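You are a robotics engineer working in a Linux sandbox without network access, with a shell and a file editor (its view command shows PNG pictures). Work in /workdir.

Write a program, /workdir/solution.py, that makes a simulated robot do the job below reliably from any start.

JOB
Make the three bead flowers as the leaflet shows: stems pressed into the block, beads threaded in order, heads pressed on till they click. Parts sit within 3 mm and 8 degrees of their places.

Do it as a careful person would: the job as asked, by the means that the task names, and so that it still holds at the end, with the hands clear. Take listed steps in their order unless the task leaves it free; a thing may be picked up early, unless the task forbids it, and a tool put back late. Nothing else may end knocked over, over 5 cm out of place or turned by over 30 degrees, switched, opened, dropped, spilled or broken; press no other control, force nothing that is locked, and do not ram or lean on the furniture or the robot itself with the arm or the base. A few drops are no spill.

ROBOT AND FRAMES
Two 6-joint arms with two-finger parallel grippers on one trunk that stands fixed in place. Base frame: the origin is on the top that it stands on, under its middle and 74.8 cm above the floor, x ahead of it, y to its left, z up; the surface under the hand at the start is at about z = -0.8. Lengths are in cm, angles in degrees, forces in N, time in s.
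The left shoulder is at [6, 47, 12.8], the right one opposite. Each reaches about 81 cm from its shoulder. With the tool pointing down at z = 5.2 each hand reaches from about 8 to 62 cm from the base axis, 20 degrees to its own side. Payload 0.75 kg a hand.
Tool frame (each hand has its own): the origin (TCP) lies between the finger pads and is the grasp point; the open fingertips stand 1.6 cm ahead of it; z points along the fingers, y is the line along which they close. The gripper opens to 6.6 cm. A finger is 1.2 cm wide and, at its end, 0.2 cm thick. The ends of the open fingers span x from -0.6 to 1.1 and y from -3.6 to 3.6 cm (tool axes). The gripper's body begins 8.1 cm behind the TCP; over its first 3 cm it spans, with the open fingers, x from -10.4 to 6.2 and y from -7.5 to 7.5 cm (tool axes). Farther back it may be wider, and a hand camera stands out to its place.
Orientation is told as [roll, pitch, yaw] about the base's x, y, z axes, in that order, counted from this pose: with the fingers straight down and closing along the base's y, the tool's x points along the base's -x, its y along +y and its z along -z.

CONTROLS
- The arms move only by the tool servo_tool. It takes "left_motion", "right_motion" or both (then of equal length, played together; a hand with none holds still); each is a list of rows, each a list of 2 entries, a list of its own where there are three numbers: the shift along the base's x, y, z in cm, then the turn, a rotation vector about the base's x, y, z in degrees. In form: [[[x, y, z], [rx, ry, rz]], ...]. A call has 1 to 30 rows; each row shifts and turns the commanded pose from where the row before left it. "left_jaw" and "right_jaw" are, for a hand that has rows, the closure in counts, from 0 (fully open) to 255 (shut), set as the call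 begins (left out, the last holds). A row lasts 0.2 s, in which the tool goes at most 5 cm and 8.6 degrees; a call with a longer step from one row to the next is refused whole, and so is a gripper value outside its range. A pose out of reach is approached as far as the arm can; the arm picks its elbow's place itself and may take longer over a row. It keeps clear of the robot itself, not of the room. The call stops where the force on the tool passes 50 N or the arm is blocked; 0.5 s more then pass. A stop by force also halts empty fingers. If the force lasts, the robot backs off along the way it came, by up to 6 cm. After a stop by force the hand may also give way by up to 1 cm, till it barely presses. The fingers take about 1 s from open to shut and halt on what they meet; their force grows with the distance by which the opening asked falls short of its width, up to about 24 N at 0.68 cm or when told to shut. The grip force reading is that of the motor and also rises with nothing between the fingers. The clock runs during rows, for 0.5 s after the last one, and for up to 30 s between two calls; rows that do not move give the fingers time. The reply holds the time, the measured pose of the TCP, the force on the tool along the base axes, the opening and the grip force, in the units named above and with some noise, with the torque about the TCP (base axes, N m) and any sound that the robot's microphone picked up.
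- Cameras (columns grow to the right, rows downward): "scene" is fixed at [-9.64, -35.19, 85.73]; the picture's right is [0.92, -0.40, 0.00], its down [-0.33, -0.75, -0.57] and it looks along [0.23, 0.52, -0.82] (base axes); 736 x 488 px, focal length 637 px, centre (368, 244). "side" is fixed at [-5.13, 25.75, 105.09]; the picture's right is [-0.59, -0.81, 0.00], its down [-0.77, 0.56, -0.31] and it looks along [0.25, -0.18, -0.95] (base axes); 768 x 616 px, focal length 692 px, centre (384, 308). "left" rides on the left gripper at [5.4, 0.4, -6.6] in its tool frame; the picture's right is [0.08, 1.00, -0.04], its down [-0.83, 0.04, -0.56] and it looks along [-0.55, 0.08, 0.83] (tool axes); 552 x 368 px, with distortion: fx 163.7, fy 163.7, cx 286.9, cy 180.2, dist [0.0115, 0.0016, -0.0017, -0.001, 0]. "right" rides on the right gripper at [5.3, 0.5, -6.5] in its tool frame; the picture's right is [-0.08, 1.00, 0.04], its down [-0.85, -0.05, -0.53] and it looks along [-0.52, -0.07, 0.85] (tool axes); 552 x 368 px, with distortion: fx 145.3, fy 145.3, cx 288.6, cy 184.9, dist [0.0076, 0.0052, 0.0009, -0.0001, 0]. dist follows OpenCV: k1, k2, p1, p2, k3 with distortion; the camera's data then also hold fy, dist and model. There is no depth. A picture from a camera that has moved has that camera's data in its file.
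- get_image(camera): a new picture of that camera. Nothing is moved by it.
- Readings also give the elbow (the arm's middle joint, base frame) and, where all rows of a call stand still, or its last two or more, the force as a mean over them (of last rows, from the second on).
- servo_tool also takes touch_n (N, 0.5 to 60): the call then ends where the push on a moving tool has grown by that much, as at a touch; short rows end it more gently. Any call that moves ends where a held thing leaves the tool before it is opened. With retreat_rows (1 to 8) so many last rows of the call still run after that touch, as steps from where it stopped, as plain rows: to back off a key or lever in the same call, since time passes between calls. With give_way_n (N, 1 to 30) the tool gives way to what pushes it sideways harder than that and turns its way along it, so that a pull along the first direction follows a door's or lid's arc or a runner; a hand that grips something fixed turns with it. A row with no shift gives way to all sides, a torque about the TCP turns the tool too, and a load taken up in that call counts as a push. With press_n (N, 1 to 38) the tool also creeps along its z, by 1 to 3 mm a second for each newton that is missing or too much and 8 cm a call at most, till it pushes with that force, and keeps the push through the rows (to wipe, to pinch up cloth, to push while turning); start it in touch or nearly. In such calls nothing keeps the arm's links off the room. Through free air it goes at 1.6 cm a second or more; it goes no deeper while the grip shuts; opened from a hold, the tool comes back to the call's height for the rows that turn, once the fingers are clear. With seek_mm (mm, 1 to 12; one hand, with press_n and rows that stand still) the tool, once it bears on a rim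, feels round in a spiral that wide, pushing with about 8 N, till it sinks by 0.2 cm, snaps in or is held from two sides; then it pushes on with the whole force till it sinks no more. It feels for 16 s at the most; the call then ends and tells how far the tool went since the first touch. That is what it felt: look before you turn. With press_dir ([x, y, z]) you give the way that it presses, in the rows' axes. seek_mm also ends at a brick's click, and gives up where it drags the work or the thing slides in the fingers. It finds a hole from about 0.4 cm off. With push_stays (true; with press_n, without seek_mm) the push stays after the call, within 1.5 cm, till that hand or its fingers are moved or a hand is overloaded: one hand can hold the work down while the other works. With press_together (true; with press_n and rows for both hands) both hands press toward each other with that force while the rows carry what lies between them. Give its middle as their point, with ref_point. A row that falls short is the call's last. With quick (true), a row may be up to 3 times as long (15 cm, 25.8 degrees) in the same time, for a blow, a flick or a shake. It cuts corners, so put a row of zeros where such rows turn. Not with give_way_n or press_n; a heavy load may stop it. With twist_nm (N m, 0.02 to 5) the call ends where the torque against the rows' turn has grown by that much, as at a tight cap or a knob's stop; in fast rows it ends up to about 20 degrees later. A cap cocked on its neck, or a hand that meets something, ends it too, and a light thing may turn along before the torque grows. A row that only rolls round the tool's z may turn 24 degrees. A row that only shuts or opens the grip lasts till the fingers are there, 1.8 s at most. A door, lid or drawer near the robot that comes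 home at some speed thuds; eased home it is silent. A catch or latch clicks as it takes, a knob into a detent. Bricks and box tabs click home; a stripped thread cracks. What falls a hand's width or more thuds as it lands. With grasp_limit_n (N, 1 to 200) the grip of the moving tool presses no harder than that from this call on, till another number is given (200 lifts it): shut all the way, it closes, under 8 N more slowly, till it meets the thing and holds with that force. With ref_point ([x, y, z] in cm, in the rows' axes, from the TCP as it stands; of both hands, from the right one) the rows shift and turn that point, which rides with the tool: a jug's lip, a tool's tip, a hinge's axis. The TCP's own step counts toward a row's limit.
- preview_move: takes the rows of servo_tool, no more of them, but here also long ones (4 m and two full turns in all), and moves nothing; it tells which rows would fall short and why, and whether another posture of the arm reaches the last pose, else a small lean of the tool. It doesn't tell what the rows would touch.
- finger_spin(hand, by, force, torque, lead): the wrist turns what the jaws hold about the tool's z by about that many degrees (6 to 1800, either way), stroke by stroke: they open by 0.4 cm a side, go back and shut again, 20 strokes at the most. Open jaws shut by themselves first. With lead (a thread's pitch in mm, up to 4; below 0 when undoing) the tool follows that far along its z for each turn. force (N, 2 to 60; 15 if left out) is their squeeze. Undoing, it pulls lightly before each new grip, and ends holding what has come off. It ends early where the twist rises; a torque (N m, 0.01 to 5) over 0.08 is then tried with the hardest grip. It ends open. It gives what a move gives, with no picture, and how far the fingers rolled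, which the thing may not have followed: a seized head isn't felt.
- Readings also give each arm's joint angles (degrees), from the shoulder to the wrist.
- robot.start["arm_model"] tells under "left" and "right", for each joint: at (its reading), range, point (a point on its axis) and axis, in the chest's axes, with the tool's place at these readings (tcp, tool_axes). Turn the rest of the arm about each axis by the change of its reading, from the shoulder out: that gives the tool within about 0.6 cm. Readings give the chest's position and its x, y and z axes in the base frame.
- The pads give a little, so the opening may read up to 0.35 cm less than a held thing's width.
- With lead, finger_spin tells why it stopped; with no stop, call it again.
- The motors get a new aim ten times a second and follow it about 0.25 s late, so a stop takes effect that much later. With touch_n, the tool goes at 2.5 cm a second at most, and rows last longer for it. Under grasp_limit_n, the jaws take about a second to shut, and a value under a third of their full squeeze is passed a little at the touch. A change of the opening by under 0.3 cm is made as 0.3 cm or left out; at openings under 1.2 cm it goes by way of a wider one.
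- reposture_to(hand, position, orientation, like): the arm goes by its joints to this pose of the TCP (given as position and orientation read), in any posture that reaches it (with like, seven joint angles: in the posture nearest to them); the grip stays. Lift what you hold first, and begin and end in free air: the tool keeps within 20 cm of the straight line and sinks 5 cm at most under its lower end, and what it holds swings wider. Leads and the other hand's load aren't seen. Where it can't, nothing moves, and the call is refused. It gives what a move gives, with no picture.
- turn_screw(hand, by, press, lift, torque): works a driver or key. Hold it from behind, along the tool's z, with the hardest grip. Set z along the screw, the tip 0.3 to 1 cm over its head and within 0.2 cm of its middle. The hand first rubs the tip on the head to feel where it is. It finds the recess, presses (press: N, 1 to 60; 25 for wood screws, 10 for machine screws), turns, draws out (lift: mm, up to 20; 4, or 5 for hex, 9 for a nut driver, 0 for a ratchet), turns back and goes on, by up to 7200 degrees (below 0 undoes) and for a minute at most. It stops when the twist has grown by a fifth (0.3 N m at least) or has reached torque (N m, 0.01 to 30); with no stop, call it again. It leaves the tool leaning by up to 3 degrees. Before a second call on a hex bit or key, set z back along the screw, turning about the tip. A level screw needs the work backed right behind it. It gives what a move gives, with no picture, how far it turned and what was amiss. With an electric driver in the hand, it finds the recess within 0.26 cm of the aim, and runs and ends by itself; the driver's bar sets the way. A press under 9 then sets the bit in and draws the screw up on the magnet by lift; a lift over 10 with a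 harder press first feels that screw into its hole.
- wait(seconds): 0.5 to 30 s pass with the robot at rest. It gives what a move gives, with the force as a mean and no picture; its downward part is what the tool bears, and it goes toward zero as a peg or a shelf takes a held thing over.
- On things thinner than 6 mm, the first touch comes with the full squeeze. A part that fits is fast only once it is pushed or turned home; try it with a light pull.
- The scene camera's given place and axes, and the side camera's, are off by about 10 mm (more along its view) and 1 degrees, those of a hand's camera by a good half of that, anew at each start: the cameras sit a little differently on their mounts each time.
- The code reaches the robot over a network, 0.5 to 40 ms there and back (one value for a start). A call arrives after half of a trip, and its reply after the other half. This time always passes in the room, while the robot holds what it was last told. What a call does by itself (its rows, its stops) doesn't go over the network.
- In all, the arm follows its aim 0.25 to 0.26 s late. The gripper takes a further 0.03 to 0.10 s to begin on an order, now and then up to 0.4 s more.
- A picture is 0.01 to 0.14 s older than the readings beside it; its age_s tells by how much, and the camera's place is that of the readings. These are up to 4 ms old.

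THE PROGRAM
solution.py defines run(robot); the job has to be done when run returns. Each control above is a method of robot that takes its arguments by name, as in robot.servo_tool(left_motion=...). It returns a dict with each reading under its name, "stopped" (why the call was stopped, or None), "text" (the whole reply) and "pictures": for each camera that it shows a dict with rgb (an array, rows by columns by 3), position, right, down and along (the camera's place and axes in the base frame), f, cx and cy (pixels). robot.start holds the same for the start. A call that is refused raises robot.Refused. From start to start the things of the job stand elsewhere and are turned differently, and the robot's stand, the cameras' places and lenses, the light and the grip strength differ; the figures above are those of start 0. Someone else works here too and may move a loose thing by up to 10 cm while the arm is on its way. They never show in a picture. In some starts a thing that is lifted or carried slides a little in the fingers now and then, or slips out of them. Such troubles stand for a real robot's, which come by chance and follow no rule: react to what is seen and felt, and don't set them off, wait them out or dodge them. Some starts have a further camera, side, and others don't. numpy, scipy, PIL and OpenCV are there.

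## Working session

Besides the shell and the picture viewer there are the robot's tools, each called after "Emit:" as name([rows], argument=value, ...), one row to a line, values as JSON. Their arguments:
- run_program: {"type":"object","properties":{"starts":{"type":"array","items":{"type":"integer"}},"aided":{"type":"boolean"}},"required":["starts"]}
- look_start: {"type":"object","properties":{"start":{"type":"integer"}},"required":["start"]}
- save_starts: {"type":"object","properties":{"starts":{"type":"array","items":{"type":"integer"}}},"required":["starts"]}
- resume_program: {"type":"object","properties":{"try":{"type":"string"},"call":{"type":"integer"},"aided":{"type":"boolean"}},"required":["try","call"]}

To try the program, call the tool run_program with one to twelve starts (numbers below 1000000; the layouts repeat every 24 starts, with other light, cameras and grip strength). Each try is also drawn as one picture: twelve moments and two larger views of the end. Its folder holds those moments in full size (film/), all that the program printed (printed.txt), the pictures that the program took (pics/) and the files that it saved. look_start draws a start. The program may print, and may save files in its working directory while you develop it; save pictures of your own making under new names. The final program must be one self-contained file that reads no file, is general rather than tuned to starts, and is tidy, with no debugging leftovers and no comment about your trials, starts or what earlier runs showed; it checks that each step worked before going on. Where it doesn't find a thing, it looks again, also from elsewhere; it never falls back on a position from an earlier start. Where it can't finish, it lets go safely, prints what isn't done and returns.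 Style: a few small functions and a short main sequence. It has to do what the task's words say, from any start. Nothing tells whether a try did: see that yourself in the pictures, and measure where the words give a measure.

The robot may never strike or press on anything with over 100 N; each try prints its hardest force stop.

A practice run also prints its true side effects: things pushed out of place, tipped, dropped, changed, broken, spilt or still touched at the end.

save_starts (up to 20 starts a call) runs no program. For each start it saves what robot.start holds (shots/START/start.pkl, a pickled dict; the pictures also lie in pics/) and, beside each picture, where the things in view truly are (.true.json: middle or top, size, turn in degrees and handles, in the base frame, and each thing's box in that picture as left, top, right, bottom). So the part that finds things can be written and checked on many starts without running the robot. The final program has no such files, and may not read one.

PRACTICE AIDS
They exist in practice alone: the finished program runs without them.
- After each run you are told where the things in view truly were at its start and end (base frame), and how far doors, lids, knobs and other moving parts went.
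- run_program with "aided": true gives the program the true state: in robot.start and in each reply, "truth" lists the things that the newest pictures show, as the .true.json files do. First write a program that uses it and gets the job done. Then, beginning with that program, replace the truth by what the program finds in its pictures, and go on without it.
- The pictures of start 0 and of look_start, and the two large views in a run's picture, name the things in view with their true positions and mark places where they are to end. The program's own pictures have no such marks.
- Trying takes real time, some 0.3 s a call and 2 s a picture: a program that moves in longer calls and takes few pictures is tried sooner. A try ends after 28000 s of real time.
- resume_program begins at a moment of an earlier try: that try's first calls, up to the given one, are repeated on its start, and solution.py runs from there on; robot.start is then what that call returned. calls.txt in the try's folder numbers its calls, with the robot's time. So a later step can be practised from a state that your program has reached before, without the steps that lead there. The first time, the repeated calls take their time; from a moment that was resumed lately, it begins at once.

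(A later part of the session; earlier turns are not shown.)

```bash
cd /workdir && cat src/e_survey.py src/f_scene.py
```

```text
# ---------------------------------------------------------------- maps of the table

CELL = 0.25


def grid(xs, ys):
    return np.stack(np.meshgrid(np.arange(*xs, CELL), np.arange(*ys, CELL), 0, indexing="ij"), -1)[:, :, 0]


TABLE = grid((-8, 74), (-32, 72))


def mosaic(views, places, facing=Z, sharpness=6, images=None):
    """The colours at some places, mostly from the views that look straight at them; grey where none does."""
    total, weight = 0 if images else 1e-3, 1e-5
    for view, image in zip(views, images or [view.colours for view in views]):
        pixels = view.project(places)
        clear = sample(cv2.erode(1 - view.hidden, np.ones((9, 9)), borderValue=0), pixels)
        worth = clear * np.maximum(unit(view.pose.p - places) @ facing, 0) ** sharpness
        total, weight = total + sample(image, pixels) * worth[..., None], weight + worth
    return (total / weight[..., None]).astype(np.float32)


def annulus(inner, outer):
    steps = np.arange(-int(outer / CELL), int(outer / CELL) + 1) * CELL
    radii = np.hypot(*np.meshgrid(steps, steps))
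    return ((radii >= inner) & (radii <= outer)).astype(np.uint8)


def around(image, inner, outer):
    """The mean of a map over a ring round each cell."""
    return cv2.filter2D(image, -1, annulus(inner, outer) / annulus(inner, outer).sum())


def spot(image, radius, colour):
    """By how much round spots of this radius and colour stand out in a mosaic."""
    like = likeness(image, colour)
    return np.maximum(around(like, 0, 0.8 * radius) - 0.8 * around(like, 1.3 * radius + 0.1, 1.3 * radius + 0.5), 0)


def hole(image):
    """By how much each cell of a mosaic is darker than all of a small ring round it."""
    light = around(logs(image).mean(2), 0, 0.3)
    return np.tanh(np.maximum(cv2.erode(light, annulus(0.55, 0.76)) - light, 0) / 0.2)


def value_at(image, places):
    return sample(image, (places - TABLE[0, 0])[..., 1::-1] / CELL)


def peaks(score, count):
    """The places and values of a map's highest peaks."""
    tops = (score == cv2.dilate(score, np.ones((11, 11)))) & (score > 0)
    best = np.argsort(-score[tops])[:count]
    return list(zip(TABLE[tops][best], score[tops][best]))


def nearest_views(views, place, count=5):
    """The nearest views of a place, all from one hand."""
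    showing = [view for view in views if view.shows(view.project(place + circle(6))).all()]
    showing = sorted(showing, key=lambda view: norm(view.pose.p - place))[:count + 2]
    return max(([view for view in showing if view.arm is other.arm] for other in showing), key=len, default=[])[:count]


# ---------------------------------------------------------------- the leaflet

def leaflet_plane(points):
    """A frame at the foot of the leaning plane that holds most points: x to the right, y up the sheet."""
    points = points[(points[:, 2] > 3.5) & (norm(points) < 110)]
    a, b, c = points[np.random.default_rng(0).integers(len(points), size=(3, 500))]
    normals = unit(np.cross(b - a, c - a))
    near = abs(normals @ points.T - np.sum(normals * a, 1)[:, None]) < 0.6
    points = points[near[np.argmax(near.sum(1) * (abs(normals[:, 0]) > 0.5))]]
    middle = points[points[:, 1] > -22].mean(0)
    normal = np.linalg.svd(points - middle, full_matrices=False)[2][2]
    normal = -np.sign(normal[0]) * normal
    right = unit(np.cross(Z, normal))
    up = np.cross(normal, right)
    return Pose(middle - up * middle[2] / up[2], np.stack([right, up, normal], 1)), points


class Leaflet:
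    """The leaflet seen flat, measured by the brown block drawn on it. sheets are it and the one beside it."""

    def __init__(self, views, points):
        self.pose, points = leaflet_plane(points)
        self.page = grid((-25, 38), (0, 35))
        image = mosaic(views, self.pose(self.page), self.pose.axis, 3)
        paper = np.median(image[norm(self.page - [5, 14, 0]) < 11], 0)
        self.image = image * paper.mean() / paper
        brown = (likeness(self.image, "brown") > 0.3) & (self.image.mean(2) < 0.75 * paper.mean())
        labels, count = ndimage.label(ndimage.binary_opening(brown & (abs(self.page[..., 1] - 3.5) < 2.5), np.ones((24, 6))))
        if not count:
            raise Failed("the leaflet was not found")
        block = self.page[labels == 1 + np.argmax(np.bincount(labels.ravel())[1:])]
        self.corner, width = np.array([block[:, 0].min(), np.percentile(block[:, 1], 97)]), np.ptp(block[:, 0])
        self.zoom = width / BLOCK[0]
        spans = [self.corner[0] + width * np.array([-0.44, 1.05])]
        beyond = [x for x in self.pose.inv(points)[:, 0] if x > spans[0][1] + 12]
        spans += [(min(beyond) - 4, min(beyond) + 45)] if beyond else []
        self.sheets = [Solid(self.pose * Pose(np.array([(left + right) / 2, 0.52 * width, -8])),
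                             np.array([(right - left) / 2, 0.54 * width, 8])) for left, right in spans]

    def read(self, parts):
        """For each stem the beads and the head that the drawing shows on it: the best matching use of all parts."""
        likes = {part.colour: np.sqrt(likeness(self.image, part.colour)) for part in parts}

        def match(part, column, below):
            height = sum(other.height + 0.12 for other in below) + part.waist + 0.25
            spots = lattice([-0.7, 0, 0.7], np.linspace(-0.6, 0.6, 4) * min(part.waist, 1)) + [4 + 7 * column, height]
            cells = (self.corner + self.zoom * spots - self.page[0, 0, :2]) / CELL
            return sample(likes[part.colour], cells[:, ::-1]).mean()

        beams = [(0, [])]
        for column, (_, count) in enumerate(STEMS.values()):
            for level, sort in enumerate(["bead"] * count + ["head"]):
                beams = [(score + match(part, column, used[len(used) - level:]), used + [part]) for score, used in beams
                         for part in {p.colour: p for p in parts if p.sort == sort and p not in used}.values()]
                beams = sorted(beams, key=lambda beam: -beam[0])[:60]
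        order = iter(beams[0][1])
        self.scores = beams[0][0], beams[1][0]  #DEV
        return [[stem] + list(itertools.islice(order, STEMS[stem.colour][1] + 1)) for stem in parts[:3]]


# ---------------------------------------------------------------- the scene

RACK = np.array([20.5, 6.5, 3.0])
USUAL_TABLE = -0.5
SURE, FAINT = 0.4, 0.25   # the share of an outline that must show to find a part, and to know it again


@dataclass(eq=False)
class Flower:
    parts: list          # stem, beads, head
    scale: float
    foot: Pose = None    # the middle of its ring on the block
    done: int = 0        # how many of the parts are mounted
    firm: bool = True    # false while the last of them has yet to click

    def seat(self, index):
        """How far above the ring the foot of one of its parts belongs."""
        return {"stem": -STEM_DEPTH * self.scale, "bead": sum(part.height for part in self.parts[1:index]),
                "head": self.parts[0].height - (STEM_DEPTH + HEAD_DEPTH) * self.scale}[self.parts[index].sort]

    @property
    def mouth(self):
        """How far above the ring the next part meets the flower."""
        return self.parts[0].height + self.seat(0) if self.done else 0.0

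    @property
    def depth(self):
        """How far the hand takes the next part beyond the mouth. A bead slides the rest."""
        part, whole = self.parts[self.done], self.mouth - self.seat(self.done)
        return max(part.height + 0.4, whole - 4.5) if part.sort == "bead" else whole

    def stand(self, foot):
        self.foot = foot
        for index, part in enumerate(self.parts[:self.done]):
            part.pose = foot * Pose(Z * self.seat(index), turn(Z * heading((foot.inv * part.pose).R[:, 0])))

    def add(self, firm):
        self.done, self.firm = self.done + 1, firm
        self.stand(self.foot)

    def column(self):
        """The ring and all that is mounted on it, as one upright thing."""
        stem, pieces = self.parts[0], ring(self.parts[0].colour, self.scale)
        for part in self.parts[1:self.done]:
            pieces += [Piece((self.foot.inv * part.pose)(p.points), p.colour) for p in part.pieces if p.faces is None]
        if 0 < self.done < len(self.parts):
            pieces.append(rod(stem.colour, stem.radius, sum(part.height for part in self.parts[1:self.done]), self.mouth))
        return Part("flower", stem.colour, pieces, self.mouth, pose=Pose(self.foot.p, swing(self.foot.axis, Z) @ self.foot.R))


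def find_block(views):
    """The pose of the block's top, with x from the yellow ring to the orange one, and the scale of the kit."""
    image = mosaic(views, TABLE + Z * (USUAL_TABLE + BLOCK[2]), sharpness=3)
    yellow, green, orange = (spot(image, 1.8, colour) + 0.02 for colour in STEMS)
    ways, found = RING_SPACING * circle(120), []
    for place, score in peaks(green, 8):
        scores = score * value_at(yellow, place - ways) * value_at(orange, place + ways)
        found.append((scores.max(), Pose(place + Z * (USUAL_TABLE + BLOCK[2]), turn(Z * 3.0 * scores.argmax()))))
    guess = max(found, key=lambda item: item[0])[1]

    def model(x, _):
        top = Pose(guess.p + x[:3], turn(Z * x[3]) @ guess.R * (1 + x[4]))
        return [(top * Pose(X * RING_SPACING * (i - 1)), piece) for i, colour in enumerate(STEMS) for piece in ring(colour, 1)]
    x, counts = fit(nearest_views(views, guess.p, 8), model, [1, 1, 0.6, 5, 0.06], 1.0)
    if share(counts) < 0.3:
        raise Failed("the block was not found")
    return Pose(guess.p + x[:3], turn(Z * x[3]) @ guess.R), 1 + x[4]


class Scene:
    """What is known of the things on the table."""

    def __init__(self, views, points):
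        self.leaflet = Leaflet(views, points)
        self.block, self.scale = find_block(views)
        self.table = self.block.p[2] - BLOCK[2] * self.scale
        self.flowers = [Flower([part.scaled(self.scale) for part in parts], self.scale) for parts in self.leaflet.read(kit(1))]
        self.rack = []
        self.survey(views)
        self.wall = self.find_wall(mosaic(views, TABLE + Z * self.table))
        self.clutter = self.find_clutter(mosaic(views, TABLE + Z * (self.table + 1.5)))

    @property
    def parts(self):
        return [part for flower in self.flowers for part in flower.parts]

    @property
    def loose(self):
        return [part for flower in self.flowers for part in flower.parts[flower.done:]]

    @property
    def stands(self):
        half = BLOCK * self.scale / 2
        return [Solid(self.block + -half * Z, half, 2)] + self.rack

    def ground(self, places):
        """The places on the table, the block or the rack under some points."""
        height = np.full(places.shape[:-1], self.table)
        for stand in self.stands:
            height[stand.distance(flat(places) + stand.pose.p * Z) < 0] = stand.pose.p[2] + stand.half[2]
        return flat(places) + height[..., None] * Z

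    def survey(self, views):
        """Finds the block and all loose parts in views from above."""
        for view, sheet in itertools.product(views, self.leaflet.sheets):
            view.hide(sheet.pose(lattice(np.linspace(-1, 1, 9), np.linspace(-0.7, 1, 9), [1]) * sheet.half))
        self.block = find_block(views)[0]
        for index, flower in enumerate(self.flowers):
            flower.stand(self.block * Pose(X * RING_SPACING * self.scale * (index - 1)))
        for part in self.loose:
            part.pose = None
        for stem in sorted((part for part in self.loose if part.sort == "stem"), key=lambda part: -part.height):
            self.choose(stem, views, self.stem_map(stem, views), None, True)
        self.rack = self.rack or [self.find_rack()]
        hands = [[view for view in views if view.arm is arm] for arm in dict.fromkeys(view.arm for view in views)]
        closeness = [np.clip(1.8 - np.min([norm(flat(TABLE - view.pose.p)) for view in own], 0) / 35, 0, 1) for own in hands]
        for level, usual in itertools.product((self.table, self.block.p[2]), (True, False)):
            missing = [part for part in self.loose if part.pose is None and part.sort != "stem"]
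            layers = [{height: mosaic(own, TABLE + Z * (level + height), sharpness=4) for height in (1.1, 2.0, 2.6)}
                      for own in hands if missing]
            for part in sorted(missing, key=lambda part: (part.sort == "bead", part.colour == "white", -part.radius)):
                scores = np.max([part_map(part, images, usual) * close for images, close in zip(layers, closeness)], 0)
                self.choose(part, views, scores, level, usual)

    def stem_map(self, stem, views):
        """How well a thin upright line of the stem's colour and length shows at each place."""
        lines = [cv2.morphologyEx(likeness(view.colours, stem.colour), cv2.MORPH_TOPHAT, np.ones((13, 13))) for view in views]
        lines = [cv2.merge([cv2.dilate(line, np.ones((3, 3)))] * 2) for line in lines]
        layers = [mosaic(views, TABLE + Z * (self.table + height), sharpness=1, images=lines)[..., 0]
                  for height in np.linspace(RACK[2] + 0.6, stem.height, 4)]
        return np.mean(np.sqrt(layers), 0) ** 2

    def choose(self, part, views, scores, level, usual):
        """Tries a part's outline on the highest free peaks of a map, and puts the part where both agree best."""
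        taken = [other.solid for other in self.parts if other.pose is not None] + self.leaflet.sheets
        places = [(self.ground(place), score) for place, score in peaks(scores, 30)]
        places = [(place, score) for place, score in places
                  if all(solid.distance(place + Z) > 0.4 for solid in taken) and (level is None or abs(place[2] - level) < 1)]
        found = [(*self.match(part, views, place, usual), score) for place, score in places[:5] if score > 0.45 * places[0][1]]
        pose, shown, score = max(found, key=lambda item: item[1] ** 2 * item[2], default=(None, 0, 0))
        if len(found) > 1 or shown < 0.6 or score < 0.5: say("  ", part, np.array([(*f[0].p[:2], *f[1:]) for f in found]).round(2).tolist())  #DEV
        if shown > (SURE if usual else SURE + 0.2) and score > 0.15:
            part.pose = pose

    def match(self, part, views, place, usual):
        """The best fitting pose of a part near a place, among those it usually has or those that a fall gives."""
        views = nearest_views(views, place + Z * min(part.height, 7))
        if part.sort == "stem":
            guesses = [part.resting(flat(place) + Z * (self.table + 0.6), 0, 0)]
        elif usual != (part.colour == "red"):
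            guesses = [part.resting(place, 0, yaw) for yaw in (np.arange(3) * 120 / part.sides if part.sides else [0])]
        else:
            guesses = [part.resting(place, 78 if part.sort == "head" else 90, yaw) for yaw in np.arange(0, 360, 45.0)]
        return max((locate(views, guess, 0.8) for guess in guesses), key=lambda found: found[1])

    def find_rack(self):
        stems = [flower.parts[0] for flower in self.flowers]
        if any(stem.pose is None for stem in stems):
            raise Failed("not all stems were found")
        a, b = max(itertools.combinations([stem.pose(Z) for stem in stems], 2), key=lambda pair: norm(pair[0] - pair[1]))
        half = RACK * self.scale / 2
        return Solid(Pose(flat(a + b) / 2 + Z * (self.table + half[2]), turn(Z * heading(b - a))), half)

    def find_wall(self, image):
        """The wall on the left, which runs square to the leaflet along the edge of the wooden table."""
        frame = Pose(Z * 0.0, turn(Z * heading(-self.leaflet.pose.R[:, 0])))
        things = np.concatenate([thing.points for thing in self.rack + [p.solid for p in self.parts if p.pose is not None]])
        lines = frame.inv(things)[:, 0].max() + np.arange(-1, 14, CELL)
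        wood = value_at(likeness(image, "wood"), frame(lattice(lines, np.arange(-60, -18), [0]))).reshape(len(lines), -1)
        drop = np.percentile(wood[:-6] - wood[6:], 60, axis=1)
        edge = lines[3 + np.argmax(drop)] if drop.max() > 0.08 else lines[-1]
        say("wall", lines[4], edge, drop.max())  #DEV
        return Solid(frame * Pose(X * (edge + 21)), np.array([20, 200, 200]))

    def find_clutter(self, image):
        """Low posts on the coloured things that are no part of the kit."""
        usual = cv2.medianBlur(image.astype(np.uint8), 45).astype(np.float32)
        coloured = norm((logs(image) - logs(usual)) @ CHROMA_AXES) > 0.17
        places = TABLE[::6, ::6][coloured[::6, ::6]] + Z * (self.table + 1.1)
        for thing in self.stands + self.leaflet.sheets + [part.solid for part in self.parts if part.pose is not None]:
            places = places[thing.distance(places) > 1.5]
        return [Solid(Pose(place), np.array([1.3, 1.3, 1.1]), 1.3) for place in places]


def part_map(part, images, upright):
    """How much each place looks like a bead or a head, in mosaics made at several heights."""
    top = images[min(images, key=lambda height: abs(height - part.height))]
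    body = spot(images[1.1 if part.waist < 1.6 else 2.0], 0.95 * part.radius, part.colour)
    if not upright or part.colour == "red":
        return body
    if part.sort == "head":
        return spot(top, 0.8, "yellow") * around(likeness(top, part.colour), 1.2, 1.9)
    if part.colour == "white":
        return hole(top) * around(likeness(top, "white") * top.mean(2) / 255, 0.5, 1.0)
    return cv2.dilate(body, np.ones((5, 5))) * hole(top) + 0.2 * body
```

```bash
cd /workdir && cat src/g_plan.py src/h_act.py src/i_main.py
```

```text
# ---------------------------------------------------------------- free space

# Balls (x, y, z, radius) that cover the links, the hand and one finger.
UPPER_ARM_BALLS = np.array([[0, 0, 18, 3], [0, 0, 24, 3], [0, 0, 30, 4.5], [6, -2.5, 30, 3.5], [6, 2.5, 30, 3.5]])
FOREARM_BALLS = lattice([0], [0], np.arange(4, 30, 3.6), [3.5])
HAND_BALLS = np.r_[lattice([-1.9, 0.8], np.linspace(-5.7, 5.7, 5), [-8.6], [2.4]), lattice([0], [0], [-13, -16.5, -20], [4]),
                   [[6, 0.4, -7.4, 1.7], [4.5, 0, -10.5, 1.8], [-8.7, 0, -11.5, 3.7], [-5, 0, -14, 2.8]]]
FINGER_BALLS = np.array([[0.3 + side * spread, y, z, radius] for side in (-1, 1) for spread, y, z, radius in
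                         [(0.3, 0.1, 1.3, 0.3), (0.4, 0.3, 0.3, 0.45), (0.6, 0.6, -1.2, 0.75),
                          (1.1, 1.2, -3.2, 1.5), (1.4, 1.3, -5.5, 1.7)]])
LEAST_ROOM = 0.15


def post(place, radius, half_height, lean=0.0):
    return Solid(Pose(place, turn(Y * lean)), np.array([radius, radius, half_height]), radius)


def robot_solids(arms):
    """The trunk and the arms' bases."""
    solids = [post(0 * Z, 5.5, 4), post(0 * Z, 4.2, 10), post(8 * Z, 3, 60, -19)]
    for foot in (flat(arm.shoulder) for arm in arms):
        solids += [Solid(Pose(foot - 6 * X), np.array([16.5, 10.5, 1])), post(foot, 9, 2.5), post(foot, 6.7, 19)]
    return solids


def balls(arm, q, gap, load=None):
    """Middles and radii of balls that cover an arm and the part that it holds."""
    upper, fore, _, tool = arm.links(q)
    finger = FINGER_BALLS + [0, gap / 2, 0, 0]
    groups = [(upper, UPPER_ARM_BALLS), (fore, FOREARM_BALLS), (tool, np.r_[HAND_BALLS, finger, finger * [1, -1, 1, 1]])]
    if load:
        heights = np.arange(min(load.radius, load.height / 2), load.height, 1.5)
        groups.append((tool * load.pose, lattice([0], [0], heights, [load.radius])))
    return np.concatenate([frame(group[:, :3]) for frame, group in groups]), np.concatenate([g[:, 3] for _, g in groups])


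def stacked(solids):
    """Many solids as one, whose distance has a row for each."""
    p, rotations, half, rounding = map(np.array, zip(*[(s.pose.p, s.pose.R, s.half, s.rounding) for s in solids]))
    return Solid(Pose(p[:, None], rotations), half[:, None], rounding[:, None])


class Room:
    """The free space round all things but one part."""

    def __init__(self, scene, arms, part=None):
        others = [other.solid for other in scene.parts if other.pose is not None and other is not part]
        self.solids = stacked(robot_solids(arms) + scene.stands + scene.leaflet.sheets + [scene.wall] + others)
        self.clutter, self.table = stacked(scene.clutter + [scene.wall]), scene.table

    def clearance(self, arm, q, gap, load=None, height=-2):
        """How far an arm stays from all things, and from a height over the table."""
        middles, radii = balls(arm, q, gap, load)
        return min(np.min(self.solids.distance(middles) - radii), np.min(middles[:, 2] - radii) - self.table - height)

    def allows(self, arm, poses):
        """Whether the tool can go straight through some poses with room to spare."""
        least = min(self.clearance(arm, arm.goal, arm.gap, arm.load) - 0.3, 1)
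        path = [q for a, b in zip(poses, poses[1:]) for q in arm.postures(a, b, 2)][:-1]
        return all(q is not None and self.clearance(arm, q, arm.gap, arm.load) > least for q in path)

    def cost(self, arm, pose, rise, gap):
        """How awkward it is to come straight down onto a pose; infinite if it can't be done."""
        postures = []
        for height in np.linspace(0, rise, 3):
            postures.append(arm.joints_for(pose + height * Z, 6))
            if postures[-1] is None:
                return np.inf
        middles, radii = balls(arm, postures[0], gap)
        lows = middles[:, 2] - radii - self.table
        room = min(lows[radii > 1].min() + 0.3, *(self.clearance(arm, q, gap) for q in postures))
        if room < LEAST_ROOM:
            return np.inf
        clutter = np.min(self.clutter.distance(middles[lows < 3]) - radii[lows < 3], initial=0.5)
        _, _, elbow, roll, _, spin = postures[-1]
        strain = (max(65 - elbow, 0) / 20) ** 2 + (max(elbow - 150, 0) / 15) ** 2 + (roll / 45) ** 2 + (spin / 150) ** 2
        return strain + 1.5 / min(room, 2) + 3 * (0.5 - clutter)

    def route(self, arm, goal, gap):
        """Postures by which an arm gets to a goal: the shortest way that leaves room."""
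        def room(a, b):
            count = int(np.sum(abs(a - b) * [1, 1, 0.8, 0.3, 0.5, 0.2]) / 2) + 2
            return min(self.clearance(arm, q, gap, arm.load, 2) for q in np.linspace(a, b, count))

        def ways_out(q):
            lifts = [arm.joints_for(arm.tool(q) + height * Z) for height in (4, 8, 13, 18)]
            ways = [[q]] + [[q, lift] for lift in lifts if lift is not None]
            ways += [way + [np.array([q[0], 2, 78, 0, 100, q[5]])] for way in ways]
            return [(min(map(room, way, way[1:] or way)), way) for way in ways]

        starts, ends = ways_out(arm.goal), ways_out(goal)
        wanted = min(2, starts[0][0] - 0.1, ends[0][0] - 0.1)
        routes = [(min(a, b), out[-1], back[-1], out + back[::-1]) for a, out in starts for b, back in ends]
        best = (-np.inf, None)
        for most, a, b, route in sorted(routes, key=lambda item: np.sum(5 + norm(np.diff(item[3], axis=0)[:, :3]))):
            if best[0] < min(most, wanted):
                best = max(best, (min(most, room(a, b)), route[1:]), key=lambda item: item[0])
        if best[0] < min(wanted, 0):
            raise Failed(f"no free way for the {arm.side} arm")
        return best[1]


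# ---------------------------------------------------------------- planning grasps

PAD = np.array([0.3, 0, FINGERTIP])   # the middle between the fingers' ends
HOVER, EASY = 6.0, 6.0                # height of approach; cost up to which no other plan is tried


@dataclass
class Move:
    """An arm carries a part from the tool pose grasp to the tool pose target; held is its pose in the tool's frame."""
    cost: float = np.inf
    arm: Arm = None
    held: Pose = None
    grasp: Pose = None
    target: Pose = None
    mounts: bool = False


def cheapest(moves):
    return min(moves, key=lambda move: move.cost, default=Move())


def opening(part, held):
    return min(2 * abs(held(part.points)[:, 1]).max() + 1.7, FULL_GAP)


def grasp_pose(part, yaw, tilt):
    """The fingers reach a little beyond the part's middle, but stay off the ground."""
    tool = tool_pose(part.middle, yaw, tilt)
    spare = part.middle[2] - part.pose(part.points)[:, 2].min() - 0.35 - 0.5 * abs(tool.R[2, 0])
    return tool * Pose(Z * min(0.8, spare / -tool.axis[2]) - PAD)


def grasps(part):
    """Lists of tool poses that hold a part alike."""
    if part.upright:
        yaws = heading(part.pose.R[:, 0]) + (45 + 90 * np.arange(4) if part.sides == 4 else
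                                             90 + np.arange(0, 360, 180 / (part.sides or 12)))
        return [[grasp_pose(part, yaw, tilt) for yaw in yaws] for tilt in range(-30, 41, 10)]
    yaws = heading(part.pose.axis) + np.array([0, 180])
    return [[grasp_pose(part, yaw, tilt)] for yaw in yaws for tilt in range(-40, 51, 10)]


def aligned(tool, held, goal):
    """The tool pose, turned as little as can be, that puts a held part's foot and axis onto those of a goal."""
    rotation = swing((tool * held).axis, goal.axis) @ tool.R
    return Pose(goal.p - rotation @ held.p, rotation)


class Planner:
    """Finds the next move for one part."""

    def __init__(self, scene, arms, flower, part):
        self.scene, self.arms, self.flower, self.part = scene, arms, flower, part
        self.room = Room(scene, arms, self.part)

    def move(self, part, goals, rise=HOVER):
        """The cheapest way to bring a part to one of some poses."""
        best = Move()
        for arm, poses in itertools.product(self.arms, grasps(part)):
            gap = opening(part, poses[0].inv * part.pose)
            costs = [self.room.cost(arm, pose, HOVER, gap) for pose in poses]
            grasp = poses[np.argmin(costs)]
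            held, taking = grasp.inv * part.pose, min(costs) + (angle(grasp.axis, -Z) / 18) ** 2
            for target in (goal * held.inv for goal in goals if taking < best.cost):
                cost = taking + self.room.cost(arm, target, rise, gap) + (angle(target.axis, -Z) / 25) ** 2
                best = cheapest([best, Move(cost, arm, held, grasp, target)])
        return best

    def stand(self, part, place, rise=HOVER):
        """The cheapest way to bring a part upright to a place. Only a head has a right way up."""
        ends = [part] if part.upright or part.sort == "head" else [part, part.at(part.pose * Pose(Z * part.height, DOWN))]
        goals = [Pose(place, turn(Z * yaw)) for yaw in np.arange(0.0, 360, 20)]
        return cheapest(self.move(end, goals, rise) for end in ends)

    def mount(self, part):
        if part.sort == "head" and not part.upright:
            return Move()
        flower = self.flower
        return replace(self.stand(part, flower.foot(Z * (flower.mouth - flower.depth)), flower.depth + 4), mounts=True)

    def press(self):
        """The cheapest way to set shut fingertips on top of the part."""
        top = self.part.pose(Z * self.part.height)
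        tools = [(tool_pose(top, yaw, tilt) * Pose(-PAD), tilt) for yaw, tilt in lattice(range(0, 360, 20), [-15, 0, 10, 20])]
        return cheapest(Move(self.room.cost(arm, tool, 4, 0) + (tilt / 10) ** 2, arm, target=tool)
                        for arm in self.arms for tool, tilt in tools)

    def spots(self):
        """Free places on the table that the arms nearest to the part and to its flower reach well."""
        places = lattice(np.arange(8, 50, 1.5), np.arange(-18, 50, 1.5), [self.scene.table + 1])
        free = np.minimum(self.room.solids.distance(places).min(0), self.room.clutter.distance(places).min(0) + 1)
        score = np.minimum(free, 7) - 0.02 * norm(places - self.part.middle) - 100 * (free < self.part.radius + 1.5)
        for end in (self.part.middle, self.flower.foot.p):
            arm = min(self.arms, key=lambda arm: norm(arm.shoulder - end))
            score -= 0.6 * np.maximum(abs(norm(flat(places - arm.shoulder)) - 39) - 11, 0)
        for _ in range(4):
            place = places[np.argmax(score)]
            if score.max() > -50:
                yield place - Z
            score[norm(places - place) < 7] = -100

    def next_move(self):
        """Mounts the part if that is easy; else stands it on a better spot, or first turns it so that this can be done."""
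        part, best = self.part, self.mount(self.part)
        if best.cost < EASY:
            return best
        for spot in self.spots():
            first = self.stand(part, spot)
            if first.cost < best.cost:
                best = cheapest([best, replace(first, cost=first.cost + self.mount(part.resting(spot, 0, 0)).cost)])
        if best.cost == np.inf and not part.upright:
            for spot, yaw in itertools.product(self.spots(), np.arange(0.0, 360, 45)):
                turned = part.at(nudged(part.pose, np.r_[spot - self.scene.ground(part.middle), 0, 0, yaw], part.waist * Z))
                first = self.move(part, [turned.pose])
                if first.cost < best.cost:
                    best = cheapest([best, replace(first, cost=first.cost + self.stand(turned, spot).cost)])
        if best.cost == np.inf:
            raise Failed(f"no way to take the {part}")
        return best


# ---------------------------------------------------------------- handling one part

# Offsets (ahead, sideways) at which a part is offered when it meets a rim.
PECKS = [(0, 0), (0.13, 0), (-0.13, 0), (0, 0.13), (0, -0.13), (0.27, 0), (-0.27, 0), (0.15, 0.15), (-0.15, -0.15)]
GRIPPED_PUSH, MOST_PUSH = 16, 40   # the hardest push on a part in the fingers, and with shut fingertips


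def travel(arm, room, pose, gap):
    """Brings the hand to a pose by a free way; empty fingers take the given opening."""
    goal, arm.lead, arm.heard = arm.joints_for(pose), np.zeros(6), ""
    if goal is None:
        raise Failed(f"out of the {arm.side} arm's reach")
    for via in room.route(arm, goal, gap):
        arm.play([via], None if arm.load else gap)


def glance(arm, room, pose, point):
    """Views of a point from up to two free places beside a pose of the tool, and then from that pose."""
    way, side, views = flat(point - pose(arm.mount.p)), 3 * pose.R[:, 1], []
    ahead = unit(way) * np.clip(norm(way), 4, 6)
    for shift in (ahead + side, 0.4 * ahead - side, ahead - side, side, -side, ahead + 4 * Z, -0.6 * ahead, 4 * Z):
        if len(views) < 2 and room.allows(arm, [arm.tool(arm.goal), pose + shift, pose]):
            arm.line(pose + shift)
            views.append(look(arm))
    arm.line(pose)
    return views + [look(arm)]


def take(arm, room, part, move):
    """Finds a part precisely, grips it and lifts it."""
    travel(arm, room, move.grasp + HOVER * Z, opening(part, move.held))
    views = glance(arm, room, move.grasp + (HOVER - 1) * Z, part.middle)
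    pose, shown = locate(views, part, 1.4)
    note("see", part, views, pose, shown)  #DEV
    if shown < FAINT:
        raise Failed(f"the {part} is no longer where it was")
    grasp = pose * part.pose.inv * move.grasp
    arm.sink(grasp, PAD)
    arm.grip(0)
    held = arm.pose.inv * grasp * move.held
    note("grip", part, arm, grasp, held, move)  #DEV
    if not 0.6 < arm.gap / min(np.ptp(move.held(part.points)[:, 1]), 2 * part.radius) < 1.25:
        raise Failed(f"the fingers missed the {part}")
    arm.load, part.pose = part.at(held + Y * (move.held.p - held.p)), None
    arm.line(grasp + HOVER * Z, 1.2)


def let_go(arm, part, rise):
    """Opens the fingers and lifts the hand off the part."""
    held, arm.load = arm.load.pose, None
    part.pose = arm.pose * held
    arm.grip(opening(part, held))
    arm.line(arm.tool(arm.goal) + rise * Z, 2)


def check_hold(arm, views):
    """Measures how the part sits in the fingers, and masks it in the views."""
    part = arm.load.at(arm.pose * arm.load.pose)
    pose, counts = measure([view.in_hand() for view in views], part, 0.8, [0.2, 0.2, 0.2, 2, 2])
    note("hold", arm, views, pose, counts)  #DEV
    if certainty(part, counts) > FAINT:
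        arm.load.pose = arm.pose.inv * pose
    for view in views:
        view.hide(view.tool(arm.load.pose(part.points)))


def put_down(arm, room, part, move):
    """Sets the held part down on the table."""
    travel(arm, room, move.target + HOVER * Z, arm.gap)
    check_hold(arm, [look(arm)])
    target = aligned(move.target, arm.load.pose, move.target * move.held)
    arm.sink(target + -0.2 * Z, PAD)
    note("put", part, arm, target)  #DEV
    let_go(arm, part, HOVER)
    part.pose = Pose(flat(part.pose.p) + Z * move.target(move.held.p), part.pose.R)


def find_flower(arm, room, flower, hover):
    """Measures a flower, and the part that is held over it, from three sides."""
    views = glance(arm, room, hover, flower.foot.p)
    if arm.load:
        check_hold(arm, views)
    foot, counts = measure(views, flower.column(), 1.2, [1, 1, 0.3, 1, 1])
    note("column", flower, flower.column(), views, foot, counts)  #DEV
    if share(counts) < SURE:
        raise Failed("the block is no longer where it was")
    flower.stand(foot)
    return views


def engage(arm, room, flower, hover):
    """Offers the held part till stem and hole find each other; gives the tool pose at which they met."""
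    for ahead, sideways in PECKS:
        find_flower(arm, room, flower, hover)
        entry = aligned(hover, arm.load.pose, Pose(flower.foot(Z * flower.mouth)))
        entry += ahead * np.cross(entry.R[:, 1], Z) + sideways * entry.R[:, 1]
        arm.sink(entry + 0.3 * Z, arm.load.pose.p)
        note("over", flower, arm, entry, (ahead, sideways), [look(arm)])  #DEV
        if arm.probe(entry) > (0.4 if arm.load.sort == "head" else 0.85):
            return entry
        note("blocked", flower, arm, entry, [look(arm)])  #DEV
        arm.line(entry + 4 * Z, 1.5)
    raise Failed(f"the {arm.load} does not go on")


def push(arm, pose, most):
    """Pushes down harder and harder, and tells whether something clicked."""
    for force in np.arange(6, most + 6, 5):
        if "snap" not in arm.heard and arm.push < most and arm.pose.p[2] > pose.p[2] - 1:
            arm.press(pose + Z * (arm.pose.p - pose.p), force)
            say("      press", force, arm.push, arm.pose.p - pose.p)  #DEV
    arm.press(pose + Z * (arm.pose.p - pose.p), 0)
    return "snap" in arm.heard


def mount(arm, room, flower, move):
    """Adds the held part to its flower and looks whether it sits there."""
    part, depth = flower.parts[flower.done], flower.depth
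    hover = move.target + (depth + 4) * Z
    travel(arm, room, hover, arm.gap)
    end = engage(arm, room, flower, hover) + -depth * Z
    if part.sort == "head":
        push(arm, end, GRIPPED_PUSH)
    else:
        arm.line(end, 0.7)
    note("in", flower, arm, end)  #DEV
    let_go(arm, part, depth + 4)
    flower.add(firm=part.sort == "bead" or "snap" in arm.heard)
    views = [look(arm)]
    foot, counts = measure(views, flower.column(), 0.8, [0.5, 0.5, 0.2, 1, 1])
    note("sits", flower, flower.column(), views, foot, counts)  #DEV


def press_home(arm, room, flower, move):
    """Presses the part that was mounted last with shut fingertips till it clicks."""
    part, hover = flower.parts[flower.done - 1], move.target + 4 * Z
    travel(arm, room, hover, 0)
    views = find_flower(arm, room, flower, hover)
    top = (locate(views, part, 0.8)[0] if part.sort == "head" else part.pose)(Z * part.height)
    touch = move.target + (top - move.target(PAD))
    arm.sink(touch + 0.2 * Z, PAD)
    arm.line(touch + -0.2 * Z)
    flower.firm = push(arm, touch, MOST_PUSH)
    arm.line(hover)


# ---------------------------------------------------------------- the job

# Viewpoints (x, y, z, yaw, tilt) from which the hand cameras see the whole table.
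TOURS = {"left": [(40, 40, 26, 30, 15), (37, 40, 25, 67, 8), (30, 39, 24, 113, -4), (34, 34, 25, 100, -15),
                  (31, 22, 24, 62, -8), (26, 12, 25, 0, 25), (14, 14, 24, 10, 0), (36, 7, 24, -22, 6),
                  (22, 4, 24, -70, 15), (16, 16, 24, -108, -13), (34, 20, 24, -76, -15), (35, 38, 24, -120, -3),
                  (31, 37, 25, -30, 0)],
         "right": [(29, -23, 24, 99, 6), (39, -13, 24, 41, 20), (26, -2, 24, 79, -2), (16, -6, 24, 18, -8),
                   (35, -5, 24, -56, -12), (23, -12, 24, -95, -2), (36, -16, 24, -44, -9), (29, -37, 25, 20, 0)]}
ATTEMPTS = 10


def rest_pose(arm):
    return tool_pose(flat(arm.shoulder) * 0.95 + [24, 0, 25], 0, 0)


class Builder:
    """Works with one arm at a time while the other one rests."""

    def __init__(self, robot):
        self.robot, self.scene = robot, None
        self.arms = [Arm(robot, side) for side in TOURS]
        self.busy = self.arms[-1]

    def use(self, arm):
        """Sends the arm that worked last to its resting place unless it goes on."""
        if self.busy not in (arm, None) and self.scene:
            travel(self.busy, Room(self.scene, self.arms), rest_pose(self.busy), self.busy.gap)
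        elif self.busy not in (arm, None):
            self.busy.play([self.busy.joints_for(rest_pose(self.busy))])
        self.busy = arm

    def tour(self):
        views = []
        for arm in self.arms:
            self.use(arm)
            for *position, yaw, tilt in TOURS[arm.side]:
                arm.play([arm.joints_for(tool_pose(position, yaw, tilt))], FULL_GAP)
                views.append(look(arm))
        return views

    def get_bearings(self):
        """Calibrates the arms, reads the leaflet and finds the kit."""
        for arm in self.arms:
            arm.sync()
        matches = Matches(self.tour())
        calibrate(self.arms, matches)
        self.scene = Scene(matches.views, matches.points())
        note("scene", self)  #DEV

    def look_again(self):
        self.busy.sync()
        self.busy.load = None
        self.busy.grip(FULL_GAP)
        self.use(None)
        self.scene.survey(self.tour())
        note("scene", self)  #DEV

    def advance(self, flower, part):
        """Makes one move with a part."""
        planner = Planner(self.scene, self.arms, flower, part)
        move = planner.next_move() if flower.firm else planner.press()
        note("move", self, part, move)  #DEV
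        self.use(move.arm)
        if not flower.firm:
            return press_home(move.arm, planner.room, flower, move)
        take(move.arm, planner.room, part, move)
        if move.mounts:
            mount(move.arm, planner.room, flower, move)
        else:
            put_down(move.arm, planner.room, part, move)

    def add(self, flower, part):
        """Mounts a part; after any trouble it looks at everything anew."""
        for _ in range(ATTEMPTS):
            try:
                self.advance(flower, part)
            except (Failed, self.robot.Refused) as trouble:
                say(f"TROUBLE with the {part}: {trouble}")  #DEV
                raise  #DEV
                self.look_again()
            if flower.firm and part not in self.scene.loose:
                return
        raise Failed(f"the {part} could not be mounted")


def run(robot):
    builder = Builder(robot)
    builder.get_bearings()
    for sort in ("stem", "bead", "head"):
        for flower in sorted(builder.scene.flowers, key=lambda flower: flower.parts[0].height):
            for part in flower.parts[flower.done - (not flower.firm):]:
                if part.sort == sort:
                    builder.add(flower, part)
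    builder.use(None)
```

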